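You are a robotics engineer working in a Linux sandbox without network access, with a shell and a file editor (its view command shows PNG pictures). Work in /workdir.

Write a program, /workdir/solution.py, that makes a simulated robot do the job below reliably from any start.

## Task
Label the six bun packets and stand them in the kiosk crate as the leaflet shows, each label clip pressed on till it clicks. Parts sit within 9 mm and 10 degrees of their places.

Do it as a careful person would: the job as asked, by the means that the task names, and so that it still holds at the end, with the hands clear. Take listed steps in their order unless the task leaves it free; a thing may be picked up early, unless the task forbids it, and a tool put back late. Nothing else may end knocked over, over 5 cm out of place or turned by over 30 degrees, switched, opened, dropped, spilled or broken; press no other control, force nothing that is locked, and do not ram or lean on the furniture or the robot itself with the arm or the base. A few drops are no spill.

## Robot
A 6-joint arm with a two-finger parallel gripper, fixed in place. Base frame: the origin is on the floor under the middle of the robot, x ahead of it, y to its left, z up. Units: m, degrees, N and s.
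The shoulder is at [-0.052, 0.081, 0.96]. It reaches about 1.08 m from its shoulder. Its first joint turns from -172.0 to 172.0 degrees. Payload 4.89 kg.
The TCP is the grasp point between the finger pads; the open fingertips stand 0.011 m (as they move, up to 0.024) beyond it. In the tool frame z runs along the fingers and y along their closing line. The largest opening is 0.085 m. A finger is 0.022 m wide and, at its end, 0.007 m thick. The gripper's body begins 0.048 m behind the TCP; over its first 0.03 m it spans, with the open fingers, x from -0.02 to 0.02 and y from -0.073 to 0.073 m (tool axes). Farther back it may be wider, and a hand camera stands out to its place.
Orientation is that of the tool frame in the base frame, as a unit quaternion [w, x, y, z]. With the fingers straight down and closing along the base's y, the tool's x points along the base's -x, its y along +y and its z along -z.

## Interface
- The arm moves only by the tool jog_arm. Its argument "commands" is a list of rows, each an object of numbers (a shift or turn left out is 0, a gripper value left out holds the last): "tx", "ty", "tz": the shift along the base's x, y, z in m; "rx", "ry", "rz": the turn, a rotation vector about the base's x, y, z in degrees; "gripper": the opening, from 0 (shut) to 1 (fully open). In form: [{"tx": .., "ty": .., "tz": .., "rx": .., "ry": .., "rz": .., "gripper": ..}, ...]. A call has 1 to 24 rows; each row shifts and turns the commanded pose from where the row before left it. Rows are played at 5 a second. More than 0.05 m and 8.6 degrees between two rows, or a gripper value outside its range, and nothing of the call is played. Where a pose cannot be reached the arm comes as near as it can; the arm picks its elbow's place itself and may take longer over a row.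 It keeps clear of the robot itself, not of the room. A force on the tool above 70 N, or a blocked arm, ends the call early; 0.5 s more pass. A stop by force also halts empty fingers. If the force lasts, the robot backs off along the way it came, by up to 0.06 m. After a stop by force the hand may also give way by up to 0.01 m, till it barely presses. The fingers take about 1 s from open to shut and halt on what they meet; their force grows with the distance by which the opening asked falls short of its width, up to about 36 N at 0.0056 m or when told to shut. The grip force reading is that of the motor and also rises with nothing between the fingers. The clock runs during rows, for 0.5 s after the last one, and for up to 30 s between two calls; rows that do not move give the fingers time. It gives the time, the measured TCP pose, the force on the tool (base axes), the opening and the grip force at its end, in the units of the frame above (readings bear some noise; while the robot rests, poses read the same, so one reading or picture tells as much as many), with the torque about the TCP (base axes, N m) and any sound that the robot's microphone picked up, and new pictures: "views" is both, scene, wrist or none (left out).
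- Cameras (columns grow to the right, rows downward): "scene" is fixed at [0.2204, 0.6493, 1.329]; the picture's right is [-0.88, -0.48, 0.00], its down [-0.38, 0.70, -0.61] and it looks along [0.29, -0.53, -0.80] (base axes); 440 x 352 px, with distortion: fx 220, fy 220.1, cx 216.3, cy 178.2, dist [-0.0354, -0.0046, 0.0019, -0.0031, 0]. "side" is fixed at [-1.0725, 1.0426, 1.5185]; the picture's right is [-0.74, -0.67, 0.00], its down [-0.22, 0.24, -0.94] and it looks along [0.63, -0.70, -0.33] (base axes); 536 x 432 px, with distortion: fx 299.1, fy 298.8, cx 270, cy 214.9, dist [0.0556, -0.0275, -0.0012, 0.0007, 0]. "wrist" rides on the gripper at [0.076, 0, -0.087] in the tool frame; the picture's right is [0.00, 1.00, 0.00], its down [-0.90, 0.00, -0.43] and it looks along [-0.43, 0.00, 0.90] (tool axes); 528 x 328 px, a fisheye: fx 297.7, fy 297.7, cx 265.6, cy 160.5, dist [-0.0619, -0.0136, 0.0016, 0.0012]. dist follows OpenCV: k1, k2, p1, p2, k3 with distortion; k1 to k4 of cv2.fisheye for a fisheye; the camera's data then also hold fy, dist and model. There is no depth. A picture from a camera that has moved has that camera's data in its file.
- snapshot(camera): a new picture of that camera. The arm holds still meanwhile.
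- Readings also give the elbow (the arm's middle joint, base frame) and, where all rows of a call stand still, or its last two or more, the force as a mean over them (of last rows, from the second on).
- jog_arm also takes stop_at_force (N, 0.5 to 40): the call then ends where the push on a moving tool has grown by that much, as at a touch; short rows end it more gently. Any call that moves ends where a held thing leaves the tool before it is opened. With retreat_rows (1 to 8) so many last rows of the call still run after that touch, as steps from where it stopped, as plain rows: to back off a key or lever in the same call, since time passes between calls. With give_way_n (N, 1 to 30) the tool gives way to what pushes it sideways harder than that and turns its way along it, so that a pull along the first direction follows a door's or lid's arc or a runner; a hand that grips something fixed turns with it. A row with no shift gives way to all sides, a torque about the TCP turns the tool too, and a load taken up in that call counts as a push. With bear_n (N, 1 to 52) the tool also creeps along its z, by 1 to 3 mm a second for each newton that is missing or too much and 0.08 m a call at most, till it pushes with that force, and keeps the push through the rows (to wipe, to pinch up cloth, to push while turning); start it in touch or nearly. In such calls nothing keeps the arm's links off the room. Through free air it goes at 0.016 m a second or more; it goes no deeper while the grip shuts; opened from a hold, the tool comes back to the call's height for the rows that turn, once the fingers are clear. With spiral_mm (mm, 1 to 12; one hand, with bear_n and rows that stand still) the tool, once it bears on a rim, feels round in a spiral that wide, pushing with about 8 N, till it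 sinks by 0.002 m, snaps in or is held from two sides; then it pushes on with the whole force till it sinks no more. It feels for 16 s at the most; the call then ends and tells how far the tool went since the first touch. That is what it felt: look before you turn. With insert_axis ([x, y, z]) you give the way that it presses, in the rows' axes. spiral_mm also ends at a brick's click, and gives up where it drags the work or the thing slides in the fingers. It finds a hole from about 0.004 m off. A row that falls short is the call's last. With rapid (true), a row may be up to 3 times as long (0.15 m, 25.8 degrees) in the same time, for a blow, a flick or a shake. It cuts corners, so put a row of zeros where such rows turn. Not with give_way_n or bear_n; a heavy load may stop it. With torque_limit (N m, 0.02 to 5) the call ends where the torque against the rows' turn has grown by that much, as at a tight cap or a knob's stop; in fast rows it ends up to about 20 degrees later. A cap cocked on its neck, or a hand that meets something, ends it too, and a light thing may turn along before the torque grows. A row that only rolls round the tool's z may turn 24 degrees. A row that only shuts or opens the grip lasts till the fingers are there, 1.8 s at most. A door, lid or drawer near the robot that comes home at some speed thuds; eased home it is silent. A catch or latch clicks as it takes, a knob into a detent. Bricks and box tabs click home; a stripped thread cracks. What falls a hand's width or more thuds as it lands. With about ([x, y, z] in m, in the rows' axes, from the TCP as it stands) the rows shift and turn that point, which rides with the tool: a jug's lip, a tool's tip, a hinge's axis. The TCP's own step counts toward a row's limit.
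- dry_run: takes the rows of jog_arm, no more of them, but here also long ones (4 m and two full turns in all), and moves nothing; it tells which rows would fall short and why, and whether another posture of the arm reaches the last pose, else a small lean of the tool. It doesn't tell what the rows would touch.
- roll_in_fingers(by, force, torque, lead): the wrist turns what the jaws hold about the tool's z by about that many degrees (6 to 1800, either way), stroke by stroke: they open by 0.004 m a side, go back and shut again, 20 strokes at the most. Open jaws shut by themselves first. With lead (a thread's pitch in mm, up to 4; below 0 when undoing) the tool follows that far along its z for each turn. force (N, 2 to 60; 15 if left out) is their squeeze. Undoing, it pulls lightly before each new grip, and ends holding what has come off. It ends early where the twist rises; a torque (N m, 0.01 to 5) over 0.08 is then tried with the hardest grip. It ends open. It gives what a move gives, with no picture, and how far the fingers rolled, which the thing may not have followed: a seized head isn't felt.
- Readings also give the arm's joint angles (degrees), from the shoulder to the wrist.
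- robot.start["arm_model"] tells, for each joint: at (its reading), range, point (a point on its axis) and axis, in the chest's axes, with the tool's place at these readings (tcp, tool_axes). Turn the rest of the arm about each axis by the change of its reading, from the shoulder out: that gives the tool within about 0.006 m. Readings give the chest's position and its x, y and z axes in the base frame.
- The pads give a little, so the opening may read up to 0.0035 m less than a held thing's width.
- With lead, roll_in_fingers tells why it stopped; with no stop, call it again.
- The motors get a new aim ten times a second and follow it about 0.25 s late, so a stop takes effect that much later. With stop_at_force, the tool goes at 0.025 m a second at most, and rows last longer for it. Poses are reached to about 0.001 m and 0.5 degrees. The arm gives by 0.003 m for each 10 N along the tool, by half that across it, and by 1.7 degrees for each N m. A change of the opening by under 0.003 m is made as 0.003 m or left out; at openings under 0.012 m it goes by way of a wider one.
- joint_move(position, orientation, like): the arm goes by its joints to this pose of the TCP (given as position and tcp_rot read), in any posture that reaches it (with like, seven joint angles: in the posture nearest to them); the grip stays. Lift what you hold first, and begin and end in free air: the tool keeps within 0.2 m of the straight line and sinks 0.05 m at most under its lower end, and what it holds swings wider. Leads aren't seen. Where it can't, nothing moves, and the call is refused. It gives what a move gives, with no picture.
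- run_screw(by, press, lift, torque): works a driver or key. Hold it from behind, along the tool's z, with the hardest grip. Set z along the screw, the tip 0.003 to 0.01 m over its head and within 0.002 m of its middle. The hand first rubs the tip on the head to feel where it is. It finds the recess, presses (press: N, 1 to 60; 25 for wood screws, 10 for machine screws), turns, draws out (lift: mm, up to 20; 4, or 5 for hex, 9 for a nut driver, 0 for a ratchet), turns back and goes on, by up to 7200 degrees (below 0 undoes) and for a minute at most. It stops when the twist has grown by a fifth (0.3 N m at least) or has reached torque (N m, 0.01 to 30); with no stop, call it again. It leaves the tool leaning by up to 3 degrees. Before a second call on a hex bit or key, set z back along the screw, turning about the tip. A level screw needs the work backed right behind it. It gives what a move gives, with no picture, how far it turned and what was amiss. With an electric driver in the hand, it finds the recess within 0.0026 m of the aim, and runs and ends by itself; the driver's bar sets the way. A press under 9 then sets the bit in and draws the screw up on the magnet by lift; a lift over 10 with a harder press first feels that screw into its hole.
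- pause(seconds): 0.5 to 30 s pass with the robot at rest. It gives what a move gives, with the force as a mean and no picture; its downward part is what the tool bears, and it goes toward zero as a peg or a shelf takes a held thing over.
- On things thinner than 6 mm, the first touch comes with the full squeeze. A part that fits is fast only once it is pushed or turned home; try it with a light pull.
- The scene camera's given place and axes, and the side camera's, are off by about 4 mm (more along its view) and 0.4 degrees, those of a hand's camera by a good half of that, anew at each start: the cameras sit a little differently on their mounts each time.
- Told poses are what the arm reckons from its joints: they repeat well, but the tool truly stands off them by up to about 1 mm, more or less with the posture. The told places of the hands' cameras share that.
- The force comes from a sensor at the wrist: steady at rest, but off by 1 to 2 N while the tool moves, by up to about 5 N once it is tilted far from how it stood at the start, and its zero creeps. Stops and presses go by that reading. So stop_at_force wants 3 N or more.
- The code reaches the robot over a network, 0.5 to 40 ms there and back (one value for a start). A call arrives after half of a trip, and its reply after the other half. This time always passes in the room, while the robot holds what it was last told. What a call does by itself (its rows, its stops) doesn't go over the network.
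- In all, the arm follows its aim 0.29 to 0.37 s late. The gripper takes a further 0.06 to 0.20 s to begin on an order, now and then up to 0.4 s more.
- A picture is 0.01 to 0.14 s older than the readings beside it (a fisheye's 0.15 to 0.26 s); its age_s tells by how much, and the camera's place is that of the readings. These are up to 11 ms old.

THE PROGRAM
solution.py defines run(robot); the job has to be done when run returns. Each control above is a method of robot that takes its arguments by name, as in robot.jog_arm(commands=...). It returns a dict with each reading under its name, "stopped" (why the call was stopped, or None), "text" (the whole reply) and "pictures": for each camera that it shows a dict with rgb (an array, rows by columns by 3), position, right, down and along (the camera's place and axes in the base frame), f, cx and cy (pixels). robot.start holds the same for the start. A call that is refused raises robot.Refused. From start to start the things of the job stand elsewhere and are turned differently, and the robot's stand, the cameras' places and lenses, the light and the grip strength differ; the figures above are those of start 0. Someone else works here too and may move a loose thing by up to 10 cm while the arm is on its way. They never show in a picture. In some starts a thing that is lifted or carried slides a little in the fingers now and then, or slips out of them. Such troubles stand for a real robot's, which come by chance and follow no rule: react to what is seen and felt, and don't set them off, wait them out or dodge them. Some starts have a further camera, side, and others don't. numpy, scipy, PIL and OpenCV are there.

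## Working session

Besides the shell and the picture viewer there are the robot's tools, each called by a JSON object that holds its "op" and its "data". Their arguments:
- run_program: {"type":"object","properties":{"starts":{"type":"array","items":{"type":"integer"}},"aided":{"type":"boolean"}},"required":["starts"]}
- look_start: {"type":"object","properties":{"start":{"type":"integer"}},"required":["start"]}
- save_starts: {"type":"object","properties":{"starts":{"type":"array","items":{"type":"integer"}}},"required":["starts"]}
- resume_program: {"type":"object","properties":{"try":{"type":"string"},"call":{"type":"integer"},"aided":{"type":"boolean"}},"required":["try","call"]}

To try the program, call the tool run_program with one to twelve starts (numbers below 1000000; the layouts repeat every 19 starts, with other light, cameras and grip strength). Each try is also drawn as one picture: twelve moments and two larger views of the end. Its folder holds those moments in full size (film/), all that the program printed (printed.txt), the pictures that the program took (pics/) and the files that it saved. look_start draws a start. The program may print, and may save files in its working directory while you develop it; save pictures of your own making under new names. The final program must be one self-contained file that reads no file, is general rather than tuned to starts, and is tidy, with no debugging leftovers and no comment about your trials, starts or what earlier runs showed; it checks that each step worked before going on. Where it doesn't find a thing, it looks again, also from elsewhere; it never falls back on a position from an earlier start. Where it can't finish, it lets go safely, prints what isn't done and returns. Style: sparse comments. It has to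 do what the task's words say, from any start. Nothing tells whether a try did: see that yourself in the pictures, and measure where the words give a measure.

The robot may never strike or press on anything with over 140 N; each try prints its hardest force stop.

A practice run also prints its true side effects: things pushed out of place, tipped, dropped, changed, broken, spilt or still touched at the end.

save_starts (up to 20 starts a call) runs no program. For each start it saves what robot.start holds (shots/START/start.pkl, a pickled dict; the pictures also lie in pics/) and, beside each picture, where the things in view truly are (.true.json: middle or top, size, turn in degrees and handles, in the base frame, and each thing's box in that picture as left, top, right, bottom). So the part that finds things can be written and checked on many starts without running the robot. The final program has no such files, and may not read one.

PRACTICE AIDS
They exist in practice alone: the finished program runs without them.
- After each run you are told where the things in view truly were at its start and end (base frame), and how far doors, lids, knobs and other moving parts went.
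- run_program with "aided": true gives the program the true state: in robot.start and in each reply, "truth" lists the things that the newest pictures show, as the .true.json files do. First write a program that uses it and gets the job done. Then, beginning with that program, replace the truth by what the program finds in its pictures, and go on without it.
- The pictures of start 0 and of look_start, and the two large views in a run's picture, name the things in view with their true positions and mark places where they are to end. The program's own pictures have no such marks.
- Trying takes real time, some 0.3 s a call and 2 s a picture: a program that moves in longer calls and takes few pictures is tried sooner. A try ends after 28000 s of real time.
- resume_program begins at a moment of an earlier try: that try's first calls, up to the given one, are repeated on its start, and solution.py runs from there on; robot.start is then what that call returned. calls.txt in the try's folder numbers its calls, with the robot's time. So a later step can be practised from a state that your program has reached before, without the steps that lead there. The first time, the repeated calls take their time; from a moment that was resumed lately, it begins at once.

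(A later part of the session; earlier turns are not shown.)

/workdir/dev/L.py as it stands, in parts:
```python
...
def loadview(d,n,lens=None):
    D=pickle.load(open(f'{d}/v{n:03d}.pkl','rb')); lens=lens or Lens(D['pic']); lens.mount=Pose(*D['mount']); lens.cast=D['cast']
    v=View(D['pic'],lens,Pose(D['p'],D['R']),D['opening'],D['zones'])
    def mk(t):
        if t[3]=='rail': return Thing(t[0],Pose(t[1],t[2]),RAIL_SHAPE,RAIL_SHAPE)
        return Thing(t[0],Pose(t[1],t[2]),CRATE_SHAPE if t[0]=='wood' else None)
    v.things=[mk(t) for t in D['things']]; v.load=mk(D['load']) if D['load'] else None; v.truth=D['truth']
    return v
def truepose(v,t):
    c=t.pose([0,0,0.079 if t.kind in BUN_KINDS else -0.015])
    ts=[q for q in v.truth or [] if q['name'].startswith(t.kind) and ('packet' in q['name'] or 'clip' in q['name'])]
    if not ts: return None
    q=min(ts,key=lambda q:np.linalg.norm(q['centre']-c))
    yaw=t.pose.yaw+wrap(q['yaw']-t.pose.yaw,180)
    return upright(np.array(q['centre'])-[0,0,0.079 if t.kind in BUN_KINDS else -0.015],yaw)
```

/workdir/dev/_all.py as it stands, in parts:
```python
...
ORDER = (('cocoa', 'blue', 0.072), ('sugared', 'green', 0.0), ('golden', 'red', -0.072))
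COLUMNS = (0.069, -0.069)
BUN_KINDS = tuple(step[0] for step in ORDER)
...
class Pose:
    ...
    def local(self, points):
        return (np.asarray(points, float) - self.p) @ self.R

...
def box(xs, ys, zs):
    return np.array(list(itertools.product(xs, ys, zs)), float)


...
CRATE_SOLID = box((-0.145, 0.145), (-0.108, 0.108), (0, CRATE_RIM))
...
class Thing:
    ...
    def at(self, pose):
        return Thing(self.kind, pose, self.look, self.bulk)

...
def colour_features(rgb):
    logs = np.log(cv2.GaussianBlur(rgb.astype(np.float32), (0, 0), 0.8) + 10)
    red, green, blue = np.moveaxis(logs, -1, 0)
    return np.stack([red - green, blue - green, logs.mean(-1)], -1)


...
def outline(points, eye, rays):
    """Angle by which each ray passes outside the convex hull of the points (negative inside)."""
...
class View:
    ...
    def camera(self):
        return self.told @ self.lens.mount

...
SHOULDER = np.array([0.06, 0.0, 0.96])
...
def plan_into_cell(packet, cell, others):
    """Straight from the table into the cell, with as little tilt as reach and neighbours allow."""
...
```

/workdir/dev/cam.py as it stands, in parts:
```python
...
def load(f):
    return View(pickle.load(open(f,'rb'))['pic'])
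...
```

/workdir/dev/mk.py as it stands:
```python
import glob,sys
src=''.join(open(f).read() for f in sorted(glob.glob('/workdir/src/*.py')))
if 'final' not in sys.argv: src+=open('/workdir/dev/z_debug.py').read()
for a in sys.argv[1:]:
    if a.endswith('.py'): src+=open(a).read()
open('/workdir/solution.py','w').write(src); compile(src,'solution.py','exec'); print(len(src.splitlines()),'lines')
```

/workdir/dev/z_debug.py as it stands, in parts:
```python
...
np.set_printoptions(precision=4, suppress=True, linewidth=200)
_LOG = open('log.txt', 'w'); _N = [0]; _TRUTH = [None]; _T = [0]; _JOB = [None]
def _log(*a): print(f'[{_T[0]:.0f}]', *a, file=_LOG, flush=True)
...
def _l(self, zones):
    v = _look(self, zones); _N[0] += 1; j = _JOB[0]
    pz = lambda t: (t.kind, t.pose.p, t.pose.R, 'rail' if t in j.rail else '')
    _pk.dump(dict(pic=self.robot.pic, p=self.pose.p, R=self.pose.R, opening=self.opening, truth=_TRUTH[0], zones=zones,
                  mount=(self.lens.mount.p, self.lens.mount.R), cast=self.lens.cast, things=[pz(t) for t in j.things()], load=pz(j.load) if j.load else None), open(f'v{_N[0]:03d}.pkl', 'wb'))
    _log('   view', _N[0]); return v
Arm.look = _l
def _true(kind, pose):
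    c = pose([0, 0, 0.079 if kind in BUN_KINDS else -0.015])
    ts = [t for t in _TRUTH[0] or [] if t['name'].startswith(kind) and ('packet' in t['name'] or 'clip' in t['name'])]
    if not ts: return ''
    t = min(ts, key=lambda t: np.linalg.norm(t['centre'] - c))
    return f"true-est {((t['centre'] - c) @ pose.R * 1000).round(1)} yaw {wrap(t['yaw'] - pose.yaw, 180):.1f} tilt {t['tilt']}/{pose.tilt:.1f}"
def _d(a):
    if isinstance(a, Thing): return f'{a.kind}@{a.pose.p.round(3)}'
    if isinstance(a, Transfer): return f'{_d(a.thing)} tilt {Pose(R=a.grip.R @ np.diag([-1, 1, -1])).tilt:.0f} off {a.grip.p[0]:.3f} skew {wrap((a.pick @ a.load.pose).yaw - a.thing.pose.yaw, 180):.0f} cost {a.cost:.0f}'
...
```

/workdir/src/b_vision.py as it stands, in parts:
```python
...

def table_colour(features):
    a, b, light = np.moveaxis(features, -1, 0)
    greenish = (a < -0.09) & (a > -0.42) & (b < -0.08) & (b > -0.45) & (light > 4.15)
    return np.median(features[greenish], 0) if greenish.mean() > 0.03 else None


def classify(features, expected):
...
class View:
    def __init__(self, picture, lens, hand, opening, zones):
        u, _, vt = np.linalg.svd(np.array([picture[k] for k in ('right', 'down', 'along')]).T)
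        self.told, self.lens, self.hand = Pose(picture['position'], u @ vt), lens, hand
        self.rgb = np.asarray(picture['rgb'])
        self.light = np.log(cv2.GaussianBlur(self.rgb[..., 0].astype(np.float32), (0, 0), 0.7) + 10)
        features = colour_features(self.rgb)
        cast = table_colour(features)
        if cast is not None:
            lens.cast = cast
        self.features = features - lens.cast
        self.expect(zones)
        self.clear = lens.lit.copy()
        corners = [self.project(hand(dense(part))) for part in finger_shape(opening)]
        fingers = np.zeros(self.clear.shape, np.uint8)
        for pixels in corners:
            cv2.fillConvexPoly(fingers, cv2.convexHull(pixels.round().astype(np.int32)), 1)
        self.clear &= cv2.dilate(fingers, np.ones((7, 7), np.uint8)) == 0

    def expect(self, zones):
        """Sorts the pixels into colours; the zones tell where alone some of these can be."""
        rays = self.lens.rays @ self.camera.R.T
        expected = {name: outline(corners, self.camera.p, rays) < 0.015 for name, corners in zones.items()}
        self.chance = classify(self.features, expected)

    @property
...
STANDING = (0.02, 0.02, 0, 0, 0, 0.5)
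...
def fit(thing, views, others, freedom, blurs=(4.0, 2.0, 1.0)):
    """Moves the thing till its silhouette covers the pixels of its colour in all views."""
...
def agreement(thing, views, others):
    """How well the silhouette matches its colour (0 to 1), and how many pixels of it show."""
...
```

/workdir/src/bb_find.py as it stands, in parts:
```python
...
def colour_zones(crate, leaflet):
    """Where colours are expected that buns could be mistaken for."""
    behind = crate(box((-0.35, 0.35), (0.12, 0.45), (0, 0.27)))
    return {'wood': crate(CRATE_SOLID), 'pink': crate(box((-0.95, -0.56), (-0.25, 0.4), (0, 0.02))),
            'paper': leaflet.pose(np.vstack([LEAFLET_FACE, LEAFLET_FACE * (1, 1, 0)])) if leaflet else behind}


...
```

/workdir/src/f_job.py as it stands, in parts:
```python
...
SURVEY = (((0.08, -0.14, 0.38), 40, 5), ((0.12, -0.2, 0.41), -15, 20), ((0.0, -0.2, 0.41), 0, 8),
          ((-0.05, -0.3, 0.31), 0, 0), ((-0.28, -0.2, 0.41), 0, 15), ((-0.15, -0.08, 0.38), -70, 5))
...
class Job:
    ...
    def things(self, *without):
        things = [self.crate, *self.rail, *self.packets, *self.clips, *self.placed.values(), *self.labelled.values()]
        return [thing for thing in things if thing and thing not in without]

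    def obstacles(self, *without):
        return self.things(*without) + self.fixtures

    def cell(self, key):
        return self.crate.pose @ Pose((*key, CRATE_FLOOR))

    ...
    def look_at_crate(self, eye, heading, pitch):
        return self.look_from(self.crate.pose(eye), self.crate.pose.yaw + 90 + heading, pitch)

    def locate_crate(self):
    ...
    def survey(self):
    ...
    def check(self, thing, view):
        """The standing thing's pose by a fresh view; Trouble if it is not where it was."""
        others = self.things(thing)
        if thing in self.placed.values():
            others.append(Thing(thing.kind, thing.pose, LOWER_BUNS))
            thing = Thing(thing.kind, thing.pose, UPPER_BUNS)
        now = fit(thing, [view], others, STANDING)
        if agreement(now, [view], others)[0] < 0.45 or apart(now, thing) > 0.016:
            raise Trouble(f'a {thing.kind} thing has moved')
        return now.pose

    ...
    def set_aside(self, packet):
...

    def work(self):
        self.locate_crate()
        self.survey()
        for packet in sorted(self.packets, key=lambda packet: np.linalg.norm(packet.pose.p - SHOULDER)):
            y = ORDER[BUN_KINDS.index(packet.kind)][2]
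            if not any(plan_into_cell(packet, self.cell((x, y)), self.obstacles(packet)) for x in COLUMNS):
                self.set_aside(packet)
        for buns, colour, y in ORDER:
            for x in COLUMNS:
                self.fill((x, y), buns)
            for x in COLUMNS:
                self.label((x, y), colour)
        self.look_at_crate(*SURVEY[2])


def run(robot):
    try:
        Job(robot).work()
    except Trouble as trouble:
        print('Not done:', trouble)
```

```bash
cd /workdir/dev && cat > t24.py <<'E'
from L import *
import sys
for d in sys.argv[1:]:
    out=[]
    for f in sorted(glob.glob(d+'/v*.pkl')):
        D=pickle.load(open(f,'rb')); v=loadview(d,int(f[-7:-4]))
        cr=[t for t in v.things if t.kind=='wood']
        F=colour_features(v.rgb); a,b,l=np.moveaxis(F,-1,0)
        g=(a < -0.09) & (a > -0.42) & (b < -0.08) & (b > -0.45) & (l > 4.15)
        s=''
        if cr:
            rays=v.lens.rays@v.camera.R.T
            z=outline(cr[0].pose(box((-.5,.33),(-.23,.2),(0,))),v.camera.p,rays)<0
            g2=g&z&v.clear
            if g2.any(): s=f'{np.median(F[g2],0).round(3)} {g2.mean():.2f}'
        print(f[-7:-4],D['cast'].round(3),f'{g.mean():.2f}',s, 'mean',np.log(v.rgb[v.lens.lit].mean()).round(2))
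E
python3 t24.py ../runs/012_start0; python3 t24.py ../runs/012_start1
```

```text
001 [-0.249 -0.177  4.85 ] 0.39  mean 4.81
002 [-0.201 -0.171  4.653] 0.36  mean 4.33
003 [-0.242 -0.172  4.646] 0.36 [-0.255 -0.177  4.657] 0.18 mean 4.55
004 [-0.234 -0.18   4.499] 0.20 [-0.256 -0.186  4.486] 0.10 mean 4.34
005 [-0.251 -0.178  4.705] 0.31 [-0.252 -0.177  4.674] 0.22 mean 4.51
006 [-0.244 -0.168  4.692] 0.43 [-0.261 -0.173  4.753] 0.20 mean 4.3
007 [-0.254 -0.177  4.746] 0.41 [-0.258 -0.174  4.745] 0.20 mean 4.67
008 [-0.218 -0.175  4.557] 0.33 [-0.258 -0.181  4.642] 0.14 mean 4.61
009 [-0.251 -0.184  4.369] 0.09 [-0.247 -0.187  4.336] 0.05 mean 4.5
010 [-0.259 -0.187  4.729] 0.44 [-0.266 -0.191  4.672] 0.15 mean 4.66
011 [-0.245 -0.183  4.479] 0.19 [-0.249 -0.184  4.494] 0.11 mean 4.7
012 [-0.252 -0.176  4.724] 0.46 [-0.262 -0.176  4.716] 0.22 mean 4.63
013 [-0.161 -0.159  4.644] 0.15 [-0.272 -0.199  4.66 ] 0.02 mean 4.61
001 [-0.171 -0.295  4.841] 0.29  mean 4.83
002 [-0.178 -0.291  4.85 ] 0.20  mean 4.56
003 [-0.173 -0.292  4.726] 0.25 [-0.174 -0.29   4.679] 0.17 mean 4.6
004 [-0.173 -0.295  4.606] 0.14 [-0.174 -0.293  4.606] 0.10 mean 4.47
005 [-0.172 -0.29   4.768] 0.26 [-0.171 -0.288  4.689] 0.20 mean 4.6
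006 [-0.179 -0.288  4.648] 0.27 [-0.179 -0.288  4.648] 0.20 mean 4.15
007 [-0.174 -0.291  4.875] 0.32 [-0.173 -0.284  4.843] 0.19 mean 4.81
008 [-0.178 -0.294  4.667] 0.19 [-0.177 -0.292  4.661] 0.13 mean 4.62
009 [-0.174 -0.292  4.472] 0.22 [-0.159 -0.283  4.421] 0.06 mean 4.08
010 [-0.181 -0.3    4.779] 0.41 [-0.17  -0.295  4.738] 0.08 mean 4.73
011 [-0.17  -0.289  4.757] 0.42 [-0.166 -0.281  4.697] 0.25 mean 4.66
012 [-0.178 -0.298  4.522] 0.18 [-0.176 -0.295  4.466] 0.10 mean 4.5
013 [-0.18  -0.299  4.497] 0.11 [-0.179 -0.296  4.507] 0.06 mean 4.51
014 [-0.188 -0.3    4.612] 0.13 [-0.19  -0.3    4.618] 0.08 mean 4.49
015 [-0.182 -0.304  4.536] 0.16 [-0.179 -0.303  4.526] 0.11 mean 4.49
016 [-0.17  -0.273  4.629] 0.19 [-0.165 -0.268  4.606] 0.13 mean 4.28
017 [-0.176 -0.29   4.517] 0.16 [-0.177 -0.288  4.516] 0.10 mean 4.42
018 [-0.169 -0.299  4.785] 0.16 [-0.165 -0.297  4.781] 0.11 mean 4.64
019 [-0.167 -0.283  4.535] 0.33 [-0.167 -0.283  4.533] 0.28 mean 4.16
020 [-0.178 -0.289  4.715] 0.17 [-0.179 -0.29   4.728] 0.12 mean 4.59
021 [-0.169 -0.288  4.715] 0.52 [-0.167 -0.287  4.635] 0.23 mean 4.6
022 [-0.186 -0.301  4.505] 0.21 [-0.188 -0.299  4.532] 0.11 mean 4.33
023 [-0.18  -0.293  4.899] 0.42 [-0.176 -0.288  4.898] 0.30 mean 4.65
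024 [-0.181 -0.295  4.649] 0.17 [-0.182 -0.294  4.684] 0.12 mean 4.51
025 [-0.178 -0.298  4.592] 0.23 [-0.177 -0.296  4.588] 0.18 mean 4.49
026 [-0.176 -0.286  4.794] 0.40 [-0.175 -0.285  4.804] 0.33 mean 4.33
027 [-0.18  -0.294  4.646] 0.17 [-0.183 -0.292  4.659] 0.11 mean 4.49
028 [-0.178 -0.295  4.869] 0.26 [-0.176 -0.292  4.865] 0.20 mean 4.65
029 [-0.175 -0.282  4.609] 0.18 [-0.173 -0.279  4.63 ] 0.13 mean 4.32
030 [-0.18  -0.294  4.678] 0.16 [-0.181 -0.292  4.714] 0.11 mean 4.51
031 [-0.18  -0.291  4.842] 0.45 [-0.178 -0.287  4.846] 0.35 mean 4.56
032 [-0.178 -0.295  4.536] 0.19 [-0.177 -0.294  4.542] 0.11 mean 4.27
033 [-0.175 -0.286  4.578] 0.31 [-0.173 -0.283  4.6  ] 0.18 mean 4.09
034 [-0.173 -0.286  4.726] 0.19 [-0.173 -0.284  4.772] 0.15 mean 4.49
035 [-0.176 -0.292  4.717] 0.30 [-0.175 -0.29   4.719] 0.25 mean 4.45
036 [-0.174 -0.279  4.744] 0.27 [-0.171 -0.273  4.739] 0.20 mean 4.28
037 [-0.173 -0.287  4.586] 0.16 [-0.171 -0.285  4.591] 0.11 mean 4.41
038 [-0.179 -0.292  4.831] 0.32 [-0.179 -0.291  4.828] 0.27 mean 4.53
039 [-0.17  -0.282  4.559] 0.20 [-0.169 -0.28   4.575] 0.15 mean 4.16
040 [-0.178 -0.289  4.667] 0.17 [-0.177 -0.287  4.685] 0.13 mean 4.44
041 [-0.177 -0.293  4.846] 0.33 [-0.175 -0.29   4.844] 0.25 mean 4.46
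```

```bash
cd /workdir && python3 - <<'E'
p='src/b_vision.py'; s=open(p).read()
s=s.replace('''def table_colour(features):
    a, b, light = np.moveaxis(features, -1, 0)
    greenish = (a < -0.09) & (a > -0.42) & (b < -0.08) & (b > -0.45) & (light > 4.15)
    return np.median(features[greenish], 0) if greenish.mean() > 0.03 else None
''','''def table_colour(features, where):
    a, b, light = np.moveaxis(features, -1, 0)
    greenish = where & (a < -0.09) & (a > -0.42) & (b < -0.08) & (b > -0.45) & (light > 4.15)
    return np.median(features[greenish], 0) if greenish.mean() > 0.015 else None
''')
s=s.replace('''        features = colour_features(self.rgb)
        cast = table_colour(features)
        if cast is not None:
            lens.cast = cast
        self.features = features - lens.cast
        self.expect(zones)
''','''        self.features = colour_features(self.rgb)
        self.expect(zones)
''')
s=s.replace('''        self.chance = classify(self.features, expected)
''','''        cast = table_colour(self.features, expected.get('table', self.lens.lit))
        if cast is not None:
            self.lens.cast = cast
        self.chance = classify(self.features - self.lens.cast, expected)
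''')
open(p,'w').write(s)
p='src/bb_find.py'; s=open(p).read()
s=s.replace('''    return {'wood': crate(CRATE_SOLID), 'pink': crate(box((-0.95, -0.56), (-0.25, 0.4), (0, 0.02))),
''','''    return {'table': crate(box((-1.2, 0.37), (-0.27, 0.47), (0,))), 'wood': crate(CRATE_SOLID),
            'pink': crate(box((-0.95, -0.56), (-0.25, 0.4), (0, 0.02))),
''')
open(p,'w').write(s)
p='src/f_job.py'; s=open(p).read()
a=s.index("    def work(self):"); b=s.index("def run(robot):")
s=s[:a]+'''    def stage(self):
        for packet in sorted(self.packets, key=lambda packet: np.linalg.norm(packet.pose.p - SHOULDER)):
            y = ORDER[BUN_KINDS.index(packet.kind)][2]
            if not any(plan_into_cell(packet, self.cell((x, y)), self.obstacles(packet)) for x in COLUMNS):
                self.set_aside(packet)

    def attempt(self, step, *args):
        for left in (2, 1, 0):
            try:
                if self.stale:
                    self.survey()
                    self.stale = False
                return step(*args)
            except Trouble:
                if self.load and self.arm.opening < 0.0009:
                    self.load = None
                if not left or self.load:
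                    raise
                self.stale = True

    def work(self):
        self.stale = True
        self.locate_crate()
        self.attempt(self.stage)
        for buns, colour, y in ORDER:
            for x in COLUMNS:
                self.attempt(self.fill, (x, y), buns)
            for x in COLUMNS:
                self.attempt(self.label, (x, y), colour)
        self.look_at_crate(*SURVEY[2])


'''+s[b:]
s=s.replace("if agreement(now, [view], others)[0] < 0.45 or","if agreement(now, [view], others)[0] < 0.35 or")
open(p,'w').write(s)
p='dev/z_debug.py'; s=open(p).read()
s=s.replace("""    _log('   view', _N[0]); return v""","""    _log('   view', _N[0])
    mine = j.things() + ([j.load.at(self.pose @ j.load.pose)] if j.load else [])
    for t in _TRUTH[0] or []:
        k = t['name'].split()[0]
        if j.rail and ('packet' in t['name'] or 'clip' in t['name'] or 'crate' in t['name']):
            cs = [q.pose([0, 0, 0.079 if k in BUN_KINDS else 0.036 if k == 'wooden' else -0.015]) for q in mine if q.kind == {'wooden': 'wood'}.get(k, k) and q not in j.rail]
            e = min([np.linalg.norm(t['centre'] - c) for c in cs] + [9])
            if (e > 0.008 or t['tilt'] > 5) and _SEEN.get(t['name']) != round(e, 3):
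                _SEEN[t['name']] = round(e, 3); _log('   OFF', t['name'], t['centre'], 'yaw', t['yaw'], 'tilt', t['tilt'], f'by {e:.3f}')
    return v""")
s=s.replace("_JOB = [None]","_JOB = [None]; _SEEN = {}")
open(p,'w').write(s)
E
python3 dev/mk.py; cd dev; python3 - <<'E'
from L import *
v=loadview('../runs/012_start0',13)
cr=[t for t in v.things if t.kind=='wood'][0]
z=colour_zones(cr.pose,None); z['paper']=pickle.load(open('../runs/012_start0/v013.pkl','rb'))['zones']['paper']
v.expect(z); print(v.lens.cast)
t=min(v.things,key=lambda t:np.linalg.norm(t.pose.p-[1.079,.217,.74])); o=[x for x in v.things if x is not t]
f=fit(t,[v],o,STANDING); tp=truepose(v,t); print(tp.local(f.pose.p),f.pose.yaw-tp.yaw,agreement(f,[v],o))
E
```

```text
1277 lines
[-0.2689 -0.1918  4.5686]
[ 0.0188 -0.0058  0.0001] 3.1636002053346886 (np.float64(0.529769639478814), 6837)
```

{"op": "run_program", "data": {"starts": [6,8,9,10,11,12,13,14,15,16,18,19], "aided": true}}

```text
start 6: the program ran to its end; ended at 514 s after 286 calls; force stops 0; side effects: none; picture: runs/013_start6/film.png
truly, at the start (base frame, m): golden bun packet middle [0.664, 0.546, 0.819], turned 151.0 degrees; golden bun packet middle [0.851, 0.411, 0.819], turned 133.0 degrees; sugared bun packet middle [0.993, 0.179, 0.819], turned -56.0 degrees; sugared bun packet middle [0.586, 0.473, 0.819], turned -82.0 degrees; cocoa bun packet middle [0.47, 0.429, 0.819], turned 128.0 degrees; cocoa bun packet middle [0.934, 0.104, 0.819], turned -48.0 degrees; red label clip middle [0.728, 0.057, 0.777], turned -42.0 degrees; red label clip middle [0.56, 0.211, 0.777], turned -42.0 degrees; green label clip middle [0.504, 0.262, 0.777], turned -42.0 degrees; green label clip middle [0.672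, 0.109, 0.777], turned -42.0 degrees; blue label clip middle [0.616, 0.16, 0.777], turned -42.0 degrees; blue label clip middle [0.784, 0.006, 0.777], turned -42.0 degrees; red sticker middle [0.317, 0.6, 0.815], turned -45.0 degrees; label feeder middle [0.351, 0.634, 0.777], turned -45.0 degrees
truly, at the end (base frame, m): golden bun packet middle [0.761, 0.191, 0.827], turned 135.0 degrees; golden bun packet middle [0.665, 0.289, 0.827], turned -45.0 degrees; sugared bun packet middle [0.717, 0.34, 0.827], turned 135.0 degrees; sugared bun packet middle [0.814, 0.24, 0.827], turned 135.0 degrees; cocoa bun packet middle [0.863, 0.292, 0.827], turned -45.0 degrees; cocoa bun packet middle [0.767, 0.39, 0.827], turned -45.0 degrees; red label clip middle [0.665, 0.289, 0.893], turned -45.0 degrees; red label clip middle [0.761, 0.191, 0.893], turned -45.0 degrees; green label clip middle [0.814, 0.24, 0.893], turned -45.0 degrees; green label clip middle [0.717, 0.34, 0.893], turned -45.0 degrees; blue label clip middle [0.863, 0.292, 0.893], turned -45.0 degrees; blue label clip middle [0.767, 0.39, 0.893], turned -45.0 degrees; wooden kiosk crate middle [0.764, 0.29, 0.776], turned -45.0 degrees; label rail middle [0.644, 0.134, 0.765], turned -42.0 degrees

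start 8: the program ran to its end; ended at 542 s after 302 calls; force stops 0; side effects: none; picture: runs/013_start8/film.png
truly, at the start (base frame, m): golden bun packet middle [0.769, 0.409, 0.819], turned 24.0 degrees; golden bun packet middle [0.956, -0.14, 0.819], turned -48.0 degrees; sugared bun packet middle [1.091, -0.012, 0.819], turned -52.0 degrees; sugared bun packet middle [0.647, 0.313, 0.819], turned -17.0 degrees; cocoa bun packet middle [0.572, 0.24, 0.819], turned -49.0 degrees; cocoa bun packet middle [1.031, -0.097, 0.819], turned -45.0 degrees; red label clip middle [0.798, -0.106, 0.777], turned -49.0 degrees; red label clip middle [0.647, 0.065, 0.777], turned -49.0 degrees; green label clip middle [0.597, 0.122, 0.777], turned -49.0 degrees; green label clip middle [0.748, -0.049, 0.777], turned -49.0 degrees; blue label clip middle [0.697, 0.008, 0.777], turned -49.0 degrees; blue label clip middle [0.848, -0.163, 0.777], turned -49.0 degrees; label rail middle [0.722, -0.021, 0.765], turned -49.0 degrees; red sticker middle [0.423, 0.423, 0.815], turned -45.0 degrees; wooden kiosk crate middle [0.87, 0.113, 0.776], turned -45.0 degrees; label feeder middle [0.457, 0.457, 0.777], turned -45.0 degrees
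truly, at the end (base frame, m): golden bun packet middle [0.87, 0.012, 0.827], turned -45.0 degrees; golden bun packet middle [0.771, 0.109, 0.827], turned -45.0 degrees; sugared bun packet middle [0.82, 0.162, 0.827], turned 135.0 degrees; sugared bun packet middle [0.916, 0.064, 0.827], turned -44.0 degrees; cocoa bun packet middle [0.97, 0.117, 0.827], turned -45.0 degrees; cocoa bun packet middle [0.872, 0.211, 0.827], turned -45.0 degrees; red label clip middle [0.771, 0.109, 0.893], turned -45.0 degrees; red label clip middle [0.87, 0.012, 0.893], turned -45.0 degrees; green label clip middle [0.82, 0.162, 0.893], turned -45.0 degrees; green label clip middle [0.916, 0.064, 0.893], turned -44.0 degrees; blue label clip middle [0.97, 0.117, 0.893], turned -45.0 degrees; blue label clip middle [0.872, 0.211, 0.893], turned -45.0 degrees; wooden kiosk crate middle [0.87, 0.113, 0.776], turned -45.0 degrees; label rail middle [0.722, -0.021, 0.765], turned -49.0 degrees
truly, parts that move: gift box right inner wall turns from 90 (shut) to 0 (open) degrees: 0 at the start, 0 to 0 on the way, 0 at the end; gift box right wall top turns from 90 (shut) to 0 (open) degrees: 0 at the start, 0 to 0 on the way, 0 at the end; gift box right lid wing turns from 90 (shut) to 0 (open) degrees: 0 at the start, 0 to 0 on the way, 0 at the end; gift box right back ear turns from 90 (shut) to 0 (open) degrees: 0 at the start, 0 to 0 on the way, 0 at the end

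start 9: the program ran to its end; ended at 61 s after 34 calls; force stops 0; side effects: kiosk sugared is still touched; picture: runs/013_start9/film.png
truly, at the start (base frame, m): golden bun packet middle [0.699, 0.408, 0.819], turned 157.0 degrees; golden bun packet middle [0.994, -0.077, 0.819], turned -127.0 degrees; sugared bun packet middle [1.054, 0.096, 0.819], turned 126.0 degrees; sugared bun packet middle [0.731, 0.56, 0.819], turned -99.0 degrees; cocoa bun packet middle [0.533, 0.408, 0.819], turned 69.0 degrees; cocoa bun packet middle [1.008, 0.046, 0.819], turned -43.0 degrees; red label clip middle [0.834, -0.003, 0.777], turned -46.0 degrees; red label clip middle [0.675, 0.161, 0.777], turned -46.0 degrees; green label clip middle [0.622, 0.215, 0.777], turned -46.0 degrees; green label clip middle [0.781, 0.052, 0.777], turned -46.0 degrees; blue label clip middle [0.728, 0.106, 0.777], turned -46.0 degrees; blue label clip middle [0.887, -0.057, 0.777], turned -46.0 degrees; label rail middle [0.755, 0.079, 0.765], turned -46.0 degrees
truly, at the end (base frame, m): golden bun packet middle [0.699, 0.408, 0.819], turned 157.0 degrees; golden bun packet middle [0.994, -0.077, 0.819], turned -127.0 degrees; sugared bun packet middle [1.052, 0.095, 0.819], turned 127.0 degrees; sugared bun packet middle [0.731, 0.56, 0.819], turned -99.0 degrees; cocoa bun packet middle [0.533, 0.408, 0.819], turned 69.0 degrees; cocoa bun packet middle [1.008, 0.046, 0.819], turned -43.0 degrees; red label clip middle [0.834, -0.003, 0.777], turned -46.0 degrees; red label clip middle [0.675, 0.161, 0.777], turned -46.0 degrees; green label clip middle [0.622, 0.215, 0.777], turned -46.0 degrees; green label clip middle [0.781, 0.052, 0.777], turned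 -46.0 degrees; blue label clip middle [0.728, 0.106, 0.777], turned -46.0 degrees; blue label clip middle [0.887, -0.057, 0.777], turned -46.0 degrees; wooden kiosk crate middle [0.834, 0.22, 0.776], turned -45.0 degrees; leaflet middle [1.106, 0.374, 0.873], turned -45.0 degrees; label rail middle [0.755, 0.079, 0.765], turned -46.0 degrees
Not done: no clear way

start 10: the program ran to its end; ended at 262 s after 162 calls; force stops 0; side effects: clip cocoa is still touched; picture: runs/013_start10/film.png
truly, at the start (base frame, m): golden bun packet middle [0.667, 0.627, 0.819], turned -167.0 degrees; golden bun packet middle [0.901, -0.057, 0.819], turned 52.0 degrees; sugared bun packet middle [1.018, 0.117, 0.819], turned 83.0 degrees; sugared bun packet middle [0.68, 0.488, 0.819], turned 51.0 degrees; cocoa bun packet middle [0.546, 0.419, 0.819], turned -123.0 degrees; cocoa bun packet middle [0.925, 0.357, 0.819], turned -31.0 degrees; red label clip middle [0.751, 0.034, 0.777], turned -44.0 degrees; red label clip middle [0.587, 0.193, 0.777], turned -44.0 degrees; green label clip middle [0.533, 0.246, 0.777], turned -44.0 degrees; green label clip middle [0.697, 0.087, 0.777], turned -44.0 degrees; blue label clip middle [0.642, 0.14, 0.777], turned -44.0 degrees; blue label clip middle [0.806, -0.019, 0.777], turned -44.0 degrees; red sticker middle [0.352, 0.564, 0.815], turned -45.0 degrees; label feeder middle [0.386, 0.598, 0.777], turned -45.0 degrees; gift box right inner wall middle [0.257, 0.655, 0.741], turned to 0.0 degrees (shut 90.0, open 0.0); wooden kiosk crate middle [0.799, 0.255, 0.776], turned -45.0 degrees
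truly, at the end (base frame, m): golden bun packet middle [0.667, 0.627, 0.819], turned -167.0 degrees; golden bun packet middle [0.901, -0.057, 0.819], turned 52.0 degrees; sugared bun packet middle [0.388, 0.38, 0.819], turned 49.0 degrees; sugared bun packet middle [0.68, 0.488, 0.819], turned 51.0 degrees; cocoa bun packet middle [0.896, 0.259, 0.828], turned 135.0 degrees; cocoa bun packet middle [0.805, 0.352, 0.827], turned -46.0 degrees; red label clip middle [0.751, 0.034, 0.777], turned -44.0 degrees; red label clip middle [0.588, 0.193, 0.777], turned -44.0 degrees; green label clip middle [0.533, 0.246, 0.777], turned -44.0 degrees; green label clip middle [0.697, 0.087, 0.777], turned -44.0 degrees; blue label clip middle [0.896, 0.259, 0.894], turned -45.0 degrees; blue label clip middle [0.806, -0.019, 0.777], turned -44.0 degrees; wooden kiosk crate middle [0.802, 0.252, 0.776], turned -46.0 degrees; leaflet middle [1.042, 0.467, 0.873], turned -43.0 degrees; label rail middle [0.669, 0.113, 0.765], turned -44.0 degrees
truly, parts that move: gift box right inner wall turns from 90 (shut) to 0 (open) degrees: 0 at the start, 0 to 0 on the way, 0 at the end; gift box right front ear turns from 90 (shut) to 0 (open) degrees: -0 at the start, -0 to -0 on the way, -0 at the end; gift box right wall top turns from 90 (shut) to 0 (open) degrees: 0 at the start, 0 to 0 on the way, 0 at the end
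Not done: the clip did not click

start 11: the program ran to its end; ended at 580 s after 325 calls; force stops 0; side effects: none; picture: runs/013_start11/film.png
truly, at the start (base frame, m): golden bun packet middle [0.819, 0.4, 0.819], turned 126.0 degrees; golden bun packet middle [0.91, -0.054, 0.819], turned 95.0 degrees; sugared bun packet middle [1.048, 0.108, 0.819], turned -103.0 degrees; sugared bun packet middle [0.655, 0.476, 0.819], turned -11.0 degrees; cocoa bun packet middle [0.574, 0.331, 0.819], turned -19.0 degrees; cocoa bun packet middle [0.986, 0.002, 0.819], turned -50.0 degrees; red label clip middle [0.756, -0.05, 0.777], turned -46.0 degrees; red label clip middle [0.596, 0.112, 0.777], turned -46.0 degrees; green label clip middle [0.543, 0.167, 0.777], turned -46.0 degrees; green label clip middle [0.703, 0.004, 0.777], turned -46.0 degrees; blue label clip middle [0.649, 0.058, 0.777], turned -46.0 degrees; blue label clip middle [0.809, -0.105, 0.777], turned -46.0 degrees; label rail middle [0.676, 0.031, 0.765], turned -46.0 degrees; wooden kiosk crate middle [0.799, 0.184, 0.776], turned -45.0 degrees
truly, at the end (base frame, m): golden bun packet middle [0.699, 0.185, 0.827], turned -45.0 degrees; golden bun packet middle [0.798, 0.087, 0.827], turned -45.0 degrees; sugared bun packet middle [0.749, 0.23, 0.827], turned 135.0 degrees; sugared bun packet middle [0.848, 0.134, 0.827], turned -45.0 degrees; cocoa bun packet middle [0.899, 0.185, 0.827], turned -45.0 degrees; cocoa bun packet middle [0.801, 0.283, 0.827], turned -45.0 degrees; red label clip middle [0.699, 0.185, 0.893], turned -45.0 degrees; red label clip middle [0.798, 0.087, 0.893], turned -45.0 degrees; green label clip middle [0.749, 0.23, 0.893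], turned -45.0 degrees; green label clip middle [0.848, 0.134, 0.893], turned -45.0 degrees; blue label clip middle [0.899, 0.185, 0.893], turned -45.0 degrees; blue label clip middle [0.801, 0.283, 0.893], turned -45.0 degrees; wooden kiosk crate middle [0.799, 0.184, 0.776], turned -45.0 degrees; label rail middle [0.676, 0.031, 0.765], turned -46.0 degrees
truly, parts that move: gift box right lid wing turns from 90 (shut) to 0 (open) degrees: 0 at the start, 0 to 0 on the way, 0 at the end; gift box right back ear turns from 90 (shut) to 0 (open) degrees: 0 at the start, 0 to 0 on the way, 0 at the end

start 12: the program ran to its end; ended at 107 s after 56 calls; force stops 0; side effects: kiosk golden is still touched; picture: runs/013_start12/film.png
truly, at the start (base frame, m): golden bun packet middle [0.781, 0.395, 0.819], turned -54.0 degrees; golden bun packet middle [1.122, 0.015, 0.819], turned 139.0 degrees; sugared bun packet middle [1.064, 0.155, 0.819], turned 146.0 degrees; sugared bun packet middle [0.577, 0.326, 0.819], turned 73.0 degrees; cocoa bun packet middle [0.619, 0.189, 0.819], turned 143.0 degrees; cocoa bun packet middle [1.022, -0.095, 0.819], turned -21.0 degrees; red label clip middle [0.819, -0.118, 0.777], turned -45.0 degrees; red label clip middle [0.657, 0.043, 0.777], turned -45.0 degrees; green label clip middle [0.603, 0.096, 0.777], turned -45.0 degrees; green label clip middle [0.765, -0.064, 0.777], turned -45.0 degrees; blue label clip middle [0.711, -0.011, 0.777], turned -45.0 degrees; blue label clip middle [0.873, -0.171, 0.777], turned -45.0 degrees; label rail middle [0.738, -0.038, 0.765], turned -45.0 degrees; wooden kiosk crate middle [0.87, 0.113, 0.776], turned -45.0 degrees
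truly, at the end (base frame, m): golden bun packet middle [0.781, 0.395, 0.819], turned -54.0 degrees; golden bun packet middle [0.561, 0.655, 0.821], turned -127.0 degrees; sugared bun packet middle [0.655, 0.521, 0.819], turned -139.0 degrees; sugared bun packet middle [0.577, 0.326, 0.819], turned 73.0 degrees; cocoa bun packet middle [0.619, 0.189, 0.819], turned 143.0 degrees; cocoa bun packet middle [1.022, -0.095, 0.819], turned -21.0 degrees; red label clip middle [0.819, -0.118, 0.777], turned -45.0 degrees; red label clip middle [0.657, 0.043, 0.777], turned -45.0 degrees; green label clip middle [0.603, 0.096, 0.777], turned -45.0 degrees; green label clip middle [0.765, -0.064, 0.777], turned -45.0 degrees; blue label clip middle [0.711, -0.011, 0.777], turned -45.0 degrees; blue label clip middle [0.873, -0.171, 0.777], turned -45.0 degrees; gift box right lid wing middle [0.388, 0.68, 0.741], turned to 0.0 degrees (shut 90.0, open 0.0); label feeder middle [0.457, 0.457, 0.777], turned -45.0 degrees; red sticker middle [0.423, 0.423, 0.815], turned -45.0 degrees; gift box right back ear middle [0.335, 0.617, 0.741], turned to 0.0 degrees (shut 90.0, open 0.0)
truly, parts that move: gift box right inner wall turns from 90 (shut) to 0 (open) degrees: 0 at the start, 0 to 0 on the way, 0 at the end; gift box right wall top turns from 90 (shut) to 0 (open) degrees: 0 at the start, 0 to 0 on the way, 0 at the end; gift box right lid wing turns from 90 (shut) to 0 (open) degrees: 0 at the start, 0 to 0 on the way, 0 at the end; gift box right back ear turns from 90 (shut) to 0 (open) degrees: 0 at the start, 0 to 0 on the way, 0 at the end
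Not done: the packet did not go all the way down

start 13: the program ran to its end; ended at 507 s after 277 calls; force stops 0; side effects: none; picture: runs/013_start13/film.png
truly, at the start (base frame, m): golden bun packet middle [0.788, 0.355, 0.819], turned 162.0 degrees; golden bun packet middle [0.96, -0.108, 0.819], turned -7.0 degrees; sugared bun packet middle [1.113, 0.027, 0.819], turned -175.0 degrees; sugared bun packet middle [0.698, 0.317, 0.819], turned -54.0 degrees; cocoa bun packet middle [0.626, 0.216, 0.819], turned -83.0 degrees; cocoa bun packet middle [1.047, -0.061, 0.819], turned -52.0 degrees; red label clip middle [0.819, -0.11, 0.777], turned -46.0 degrees; red label clip middle [0.661, 0.055, 0.777], turned -46.0 degrees; green label clip middle [0.608, 0.11, 0.777], turned -46.0 degrees; green label clip middle [0.766, -0.055, 0.777], turned -46.0 degrees; blue label clip middle [0.713, 0.0, 0.777], turned -46.0 degrees; blue label clip middle [0.871, -0.165, 0.777], turned -46.0 degrees; red sticker middle [0.423, 0.423, 0.815], turned -45.0 degrees; label feeder middle [0.457, 0.457, 0.777], turned -45.0 degrees; gift box right inner wall middle [0.328, 0.513, 0.741], turned to 0.0 degrees (shut 90.0, open 0.0); gift box right wall top middle [0.307, 0.534, 0.741], turned to 0.0 degrees (shut 90.0, open 0.0)
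truly, at the end (base frame, m): golden bun packet middle [0.869, 0.012, 0.827], turned 135.0 degrees; golden bun packet middle [0.772, 0.109, 0.827], turned -45.0 degrees; sugared bun packet middle [0.82, 0.16, 0.827], turned 135.0 degrees; sugared bun packet middle [0.917, 0.063, 0.827], turned 135.0 degrees; cocoa bun packet middle [0.968, 0.114, 0.827], turned 135.0 degrees; cocoa bun packet middle [0.871, 0.212, 0.827], turned -45.0 degrees; red label clip middle [0.772, 0.109, 0.893], turned -45.0 degrees; red label clip middle [0.869, 0.012, 0.893], turned -45.0 degrees; green label clip middle [0.82, 0.16, 0.893], turned -45.0 degrees; green label clip middle [0.917, 0.063, 0.893], turned -45.0 degrees; blue label clip middle [0.968, 0.114, 0.893], turned -45.0 degrees; blue label clip middle [0.871, 0.212, 0.893], turned -44.0 degrees; wooden kiosk crate middle [0.87, 0.113, 0.776], turned -45.0 degrees; label rail middle [0.74, -0.028, 0.765], turned -46.0 degrees
truly, parts that move: gift box right inner wall turns from 90 (shut) to 0 (open) degrees: 0 at the start, 0 to 0 on the way, 0 at the end; gift box right wall top turns from 90 (shut) to 0 (open) degrees: 0 at the start, 0 to 0 on the way, 0 at the end

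start 14: the program ran to its end; ended at 503 s after 285 calls; force stops 0; side effects: none; picture: runs/013_start14/film.png
truly, at the start (base frame, m): golden bun packet middle [0.691, 0.596, 0.819], turned 111.0 degrees; golden bun packet middle [0.856, -0.004, 0.819], turned -81.0 degrees; sugared bun packet middle [0.962, 0.175, 0.819], turned -18.0 degrees; sugared bun packet middle [0.511, 0.498, 0.819], turned -48.0 degrees; cocoa bun packet middle [0.555, 0.377, 0.819], turned -124.0 degrees; cocoa bun packet middle [0.892, 0.09, 0.819], turned -47.0 degrees; red label clip middle [0.7, 0.003, 0.777], turned -43.0 degrees; red label clip middle [0.532, 0.157, 0.777], turned -43.0 degrees; green label clip middle [0.476, 0.208, 0.777], turned -43.0 degrees; green label clip middle [0.644, 0.054, 0.777], turned -43.0 degrees; blue label clip middle [0.588, 0.106, 0.777], turned -43.0 degrees; blue label clip middle [0.756, -0.049, 0.777], turned -43.0 degrees; red sticker middle [0.281, 0.564, 0.815], turned -45.0 degrees; label feeder middle [0.315, 0.598, 0.777], turned -45.0 degrees; gift box right inner wall middle [0.187, 0.655, 0.741], turned to 0.0 degrees (shut 90.0, open 0.0); wooden kiosk crate middle [0.728, 0.255, 0.776], turned -45.0 degrees
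truly, at the end (base frame, m): golden bun packet middle [0.63, 0.252, 0.827], turned -45.0 degrees; golden bun packet middle [0.727, 0.155, 0.827], turned 135.0 degrees; sugared bun packet middle [0.682, 0.302, 0.827], turned -45.0 degrees; sugared bun packet middle [0.779, 0.206, 0.827], turned 135.0 degrees; cocoa bun packet middle [0.733, 0.355, 0.827], turned 135.0 degrees; cocoa bun packet middle [0.829, 0.255, 0.827], turned -45.0 degrees; red label clip middle [0.63, 0.252, 0.893], turned -45.0 degrees; red label clip middle [0.727, 0.155, 0.893], turned -45.0 degrees; green label clip middle [0.779, 0.206, 0.893], turned -45.0 degrees; green label clip middle [0.682, 0.302, 0.893], turned -45.0 degrees; blue label clip middle [0.829, 0.255, 0.893], turned -45.0 degrees; blue label clip middle [0.733, 0.355, 0.893], turned -45.0 degrees; wooden kiosk crate middle [0.728, 0.255, 0.776], turned -45.0 degrees; label rail middle [0.616, 0.08, 0.765], turned -43.0 degrees
truly, parts that move: gift box right inner wall turns from 90 (shut) to 0 (open) degrees: 0 at the start, 0 to 0 on the way, 0 at the end

start 15: the program ran to its end; ended at 514 s after 285 calls; force stops 0; side effects: none; picture: runs/013_start15/film.png
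truly, at the start (base frame, m): golden bun packet middle [0.542, 0.433, 0.819], turned -64.0 degrees; golden bun packet middle [0.865, -0.111, 0.819], turned 104.0 degrees; sugared bun packet middle [1.026, 0.135, 0.819], turned 48.0 degrees; sugared bun packet middle [0.887, 0.338, 0.819], turned -32.0 degrees; cocoa bun packet middle [0.603, 0.303, 0.819], turned -11.0 degrees; cocoa bun packet middle [0.981, 0.021, 0.819], turned -57.0 degrees; red label clip middle [0.67, 0.027, 0.777], turned -45.0 degrees; red label clip middle [0.509, 0.188, 0.777], turned -45.0 degrees; green label clip middle [0.455, 0.242, 0.777], turned -45.0 degrees; green label clip middle [0.616, 0.08, 0.777], turned -45.0 degrees; blue label clip middle [0.562, 0.134, 0.777], turned -45.0 degrees; blue label clip middle [0.723, -0.027, 0.777], turned -45.0 degrees; label rail middle [0.589, 0.107, 0.765], turned -45.0 degrees
truly, at the end (base frame, m): golden bun packet middle [0.701, 0.18, 0.827], turned 135.0 degrees; golden bun packet middle [0.795, 0.082, 0.827], turned -45.0 degrees; sugared bun packet middle [0.752, 0.233, 0.827], turned -45.0 degrees; sugared bun packet middle [0.848, 0.134, 0.827], turned -45.0 degrees; cocoa bun packet middle [0.898, 0.185, 0.827], turned -45.0 degrees; cocoa bun packet middle [0.8, 0.282, 0.827], turned 135.0 degrees; red label clip middle [0.795, 0.082, 0.893], turned -45.0 degrees; red label clip middle [0.701, 0.18, 0.893], turned -45.0 degrees; green label clip middle [0.752, 0.233, 0.893], turned -45.0 degrees; green label clip middle [0.848, 0.134, 0.893], turned -45.0 degrees; blue label clip middle [0.898, 0.185, 0.893], turned -45.0 degrees; blue label clip middle [0.8, 0.282, 0.893], turned -45.0 degrees; wooden kiosk crate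 middle [0.799, 0.184, 0.776], turned -45.0 degrees; label rail middle [0.589, 0.107, 0.765], turned -45.0 degrees
truly, parts that move: gift box right inner wall turns from 90 (shut) to 0 (open) degrees: 0 at the start, 0 to 0 on the way, 0 at the end

start 16: the program ran to its end; ended at 576 s after 329 calls; force stops 0; side effects: clip sugared is still touched; picture: runs/013_start16/film.png
truly, at the start (base frame, m): golden bun packet middle [0.646, 0.618, 0.819], turned 20.0 degrees; golden bun packet middle [0.97, 0.093, 0.819], turned 170.0 degrees; sugared bun packet middle [1.1, 0.166, 0.819], turned -136.0 degrees; sugared bun packet middle [0.682, 0.449, 0.819], turned -51.0 degrees; cocoa bun packet middle [0.606, 0.423, 0.819], turned -54.0 degrees; cocoa bun packet middle [1.073, 0.285, 0.819], turned -42.0 degrees; red label clip middle [0.816, 0.02, 0.777], turned -50.0 degrees; red label clip middle [0.669, 0.194, 0.777], turned -50.0 degrees; green label clip middle [0.62, 0.252, 0.777], turned -50.0 degrees; green label clip middle [0.767, 0.078, 0.777], turned -50.0 degrees; blue label clip middle [0.718, 0.136, 0.777], turned -50.0 degrees; blue label clip middle [0.865, -0.038, 0.777], turned -50.0 degrees; red sticker middle [0.387, 0.6, 0.815], turned -45.0 degrees; label feeder middle [0.421, 0.634, 0.777], turned -45.0 degrees
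truly, at the end (base frame, m): golden bun packet middle [0.646, 0.618, 0.819], turned 20.0 degrees; golden bun packet middle [0.97, 0.093, 0.819], turned 170.0 degrees; sugared bun packet middle [0.884, 0.239, 0.827], turned 135.0 degrees; sugared bun packet middle [0.781, 0.344, 0.828], turned 135.0 degrees; cocoa bun packet middle [0.84, 0.388, 0.827], turned 135.0 degrees; cocoa bun packet middle [0.937, 0.289, 0.827], turned -45.0 degrees; red label clip middle [0.816, 0.02, 0.777], turned -50.0 degrees; red label clip middle [0.669, 0.194, 0.777], turned -50.0 degrees; green label clip middle [0.781, 0.345, 0.894], turned -45.0 degrees; green label clip middle [0.884, 0.239, 0.893], turned -45.0 degrees; blue label clip middle [0.937, 0.289, 0.893], turned -45.0 degrees; blue label clip middle [0.84, 0.388, 0.893], turned -45.0 degrees; wooden kiosk crate middle [0.834, 0.29, 0.776], turned -45.0 degrees; label rail middle [0.742, 0.107, 0.765], turned -50.0 degrees; leaflet middle [1.058, 0.497, 0.873], turned -45.0 degrees
truly, parts that move: gift box right inner wall turns from 90 (shut) to 0 (open) degrees: 0 at the start, 0 to 0 on the way, 0 at the end; gift box right wall top turns from 90 (shut) to 0 (open) degrees: 0 at the start, 0 to 0 on the way, 0 at the end
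Not done: the clip did not click

start 18: the program ran to its end; ended at 499 s after 292 calls; force stops 0; side effects: none; picture: runs/013_start18/film.png
truly, at the start (base frame, m): golden bun packet middle [0.684, 0.47, 0.819], turned 82.0 degrees; golden bun packet middle [0.847, -0.007, 0.819], turned -47.0 degrees; sugared bun packet middle [1.089, 0.186, 0.819], turned -172.0 degrees; sugared bun packet middle [0.555, 0.401, 0.819], turned -43.0 degrees; cocoa bun packet middle [0.445, 0.363, 0.819], turned 17.0 degrees; cocoa bun packet middle [1.009, 0.092, 0.819], turned -52.0 degrees; red label clip middle [0.748, -0.036, 0.777], turned -46.0 degrees; red label clip middle [0.59, 0.129, 0.777], turned -46.0 degrees; green label clip middle [0.537, 0.184, 0.777], turned -46.0 degrees; green label clip middle [0.695, 0.019, 0.777], turned -46.0 degrees; blue label clip middle [0.643, 0.074, 0.777], turned -46.0 degrees; blue label clip middle [0.8, -0.091, 0.777], turned -46.0 degrees; red sticker middle [0.317, 0.529, 0.815], turned -45.0 degrees; label feeder middle [0.351, 0.563, 0.777], turned -45.0 degrees; gift box right inner wall middle [0.222, 0.619, 0.741], turned to 0.0 degrees (shut 90.0, open 0.0)
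truly, at the end (base frame, m): golden bun packet middle [0.761, 0.117, 0.827], turned -45.0 degrees; golden bun packet middle [0.662, 0.215, 0.827], turned 135.0 degrees; sugared bun packet middle [0.711, 0.269, 0.827], turned 135.0 degrees; sugared bun packet middle [0.812, 0.17, 0.827], turned -45.0 degrees; cocoa bun packet middle [0.863, 0.22, 0.827], turned -45.0 degrees; cocoa bun packet middle [0.765, 0.315, 0.827], turned -45.0 degrees; red label clip middle [0.662, 0.215, 0.893], turned -45.0 degrees; red label clip middle [0.761, 0.117, 0.893], turned -45.0 degrees; green label clip middle [0.711, 0.269, 0.893], turned -45.0 degrees; green label clip middle [0.812, 0.17, 0.893], turned -45.0 degrees; blue label clip middle [0.863, 0.22, 0.893], turned -45.0 degrees; blue label clip middle [0.765, 0.315, 0.893], turned -45.0 degrees; wooden kiosk crate middle [0.764, 0.219, 0.776], turned -45.0 degrees; label rail middle [0.669, 0.046, 0.765], turned -46.0 degrees
truly, parts that move: gift box right inner wall turns from 90 (shut) to 0 (open) degrees: 0 at the start, 0 to 0 on the way, 0 at the end

start 19: the program ran to its end; ended at 635 s after 340 calls; force stops 0; side effects: none; picture: runs/013_start19/film.png
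truly, at the start (base frame, m): golden bun packet middle [0.824, 0.507, 0.819], turned 133.0 degrees; golden bun packet middle [0.95, 0.419, 0.819], turned -61.0 degrees; sugared bun packet middle [1.078, 0.216, 0.819], turned -99.0 degrees; sugared bun packet middle [0.596, 0.526, 0.819], turned -54.0 degrees; cocoa bun packet middle [0.607, 0.385, 0.819], turned 129.0 degrees; cocoa bun packet middle [0.931, 0.066, 0.819], turned -51.0 degrees; red label clip middle [0.729, 0.153, 0.777], turned -41.0 degrees; red label clip middle [0.558, 0.303, 0.777], turned -41.0 degrees; green label clip middle [0.5, 0.353, 0.777], turned -41.0 degrees; green label clip middle [0.672, 0.203, 0.777], turned -41.0 degrees; blue label clip middle [0.615, 0.253, 0.777], turned -41.0 degrees; blue label clip middle [0.787, 0.103, 0.777], turned -41.0 degrees; red sticker middle [0.387, 0.6, 0.815], turned -45.0 degrees; label feeder middle [0.421, 0.634, 0.777], turned -45.0 degrees; label rail middle [0.643, 0.228, 0.765], turned -41.0 degrees; gift box right inner wall middle [0.293, 0.69, 0.741], turned to 0.0 degrees (shut 90.0, open 0.0)
truly, at the end (base frame, m): golden bun packet middle [0.734, 0.29, 0.827], turned 135.0 degrees; golden bun packet middle [0.833, 0.189, 0.827], turned 135.0 degrees; sugared bun packet middle [0.884, 0.242, 0.827], turned -45.0 degrees; sugared bun packet middle [0.787, 0.338, 0.827], turned -45.0 degrees; cocoa bun packet middle [0.838, 0.391, 0.827], turned 135.0 degrees; cocoa bun packet middle [0.937, 0.293, 0.827], turned -45.0 degrees; red label clip middle [0.833, 0.189, 0.893], turned -45.0 degrees; red label clip middle [0.734, 0.29, 0.893], turned -45.0 degrees; green label clip middle [0.884, 0.242, 0.893], turned -45.0 degrees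; green label clip middle [0.787, 0.338, 0.893], turned -45.0 degrees; blue label clip middle [0.937, 0.293, 0.893], turned -45.0 degrees; blue label clip middle [0.838, 0.391, 0.893], turned -45.0 degrees; wooden kiosk crate middle [0.834, 0.29, 0.776], turned -45.0 degrees; label rail middle [0.643, 0.228, 0.765], turned -41.0 degrees
truly, parts that move: gift box right inner wall turns from 90 (shut) to 0 (open) degrees: 0 at the start, 0 to 0 on the way, 0 at the end
```

```bash
cd /workdir; for s in 6 8 9 10 11 12 13 14 15 16 18 19; do echo == $s; grep -E "reply|!!|OFF" runs/013_start$s/log.txt | grep -v snap | cut -c1-200 | head -12; done
```

```text
== 6
== 8
== 9
[61]   !! set_aside no clear way
== 10
[262]   !! label the clip did not click
== 11
[76]    reply ['stopped in row 13: the held thing left the tool; the commanded pose is now the measured one'] [0.497  0.6837 0.9406] [1.5 0.3 0. ]
[76]   !! set_aside the arm did not arrive
[87]    OFF sugared bun packet [0.508, 0.686, 0.819] yaw -155.0 tilt 0 by 0.256
== 12
[101]    OFF golden bun packet [0.56, 0.653, 0.851] yaw -127.0 tilt 3 by 0.014
[107]   !! set_aside the packet did not go all the way down
== 13
== 14
== 15
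== 16
[306]    reply ['stopped in row 5: the held thing left the tool; the commanded pose is now the measured one'] [0.5255 0.3459 1.0375] [-0.7  0.  -0.3]
[306]   !! fill the arm did not arrive
[318]    OFF sugared bun packet [0.528, 0.347, 0.819] yaw -145.0 tilt 0 by 0.188
[576]   !! label the clip did not click
== 18
== 19
```

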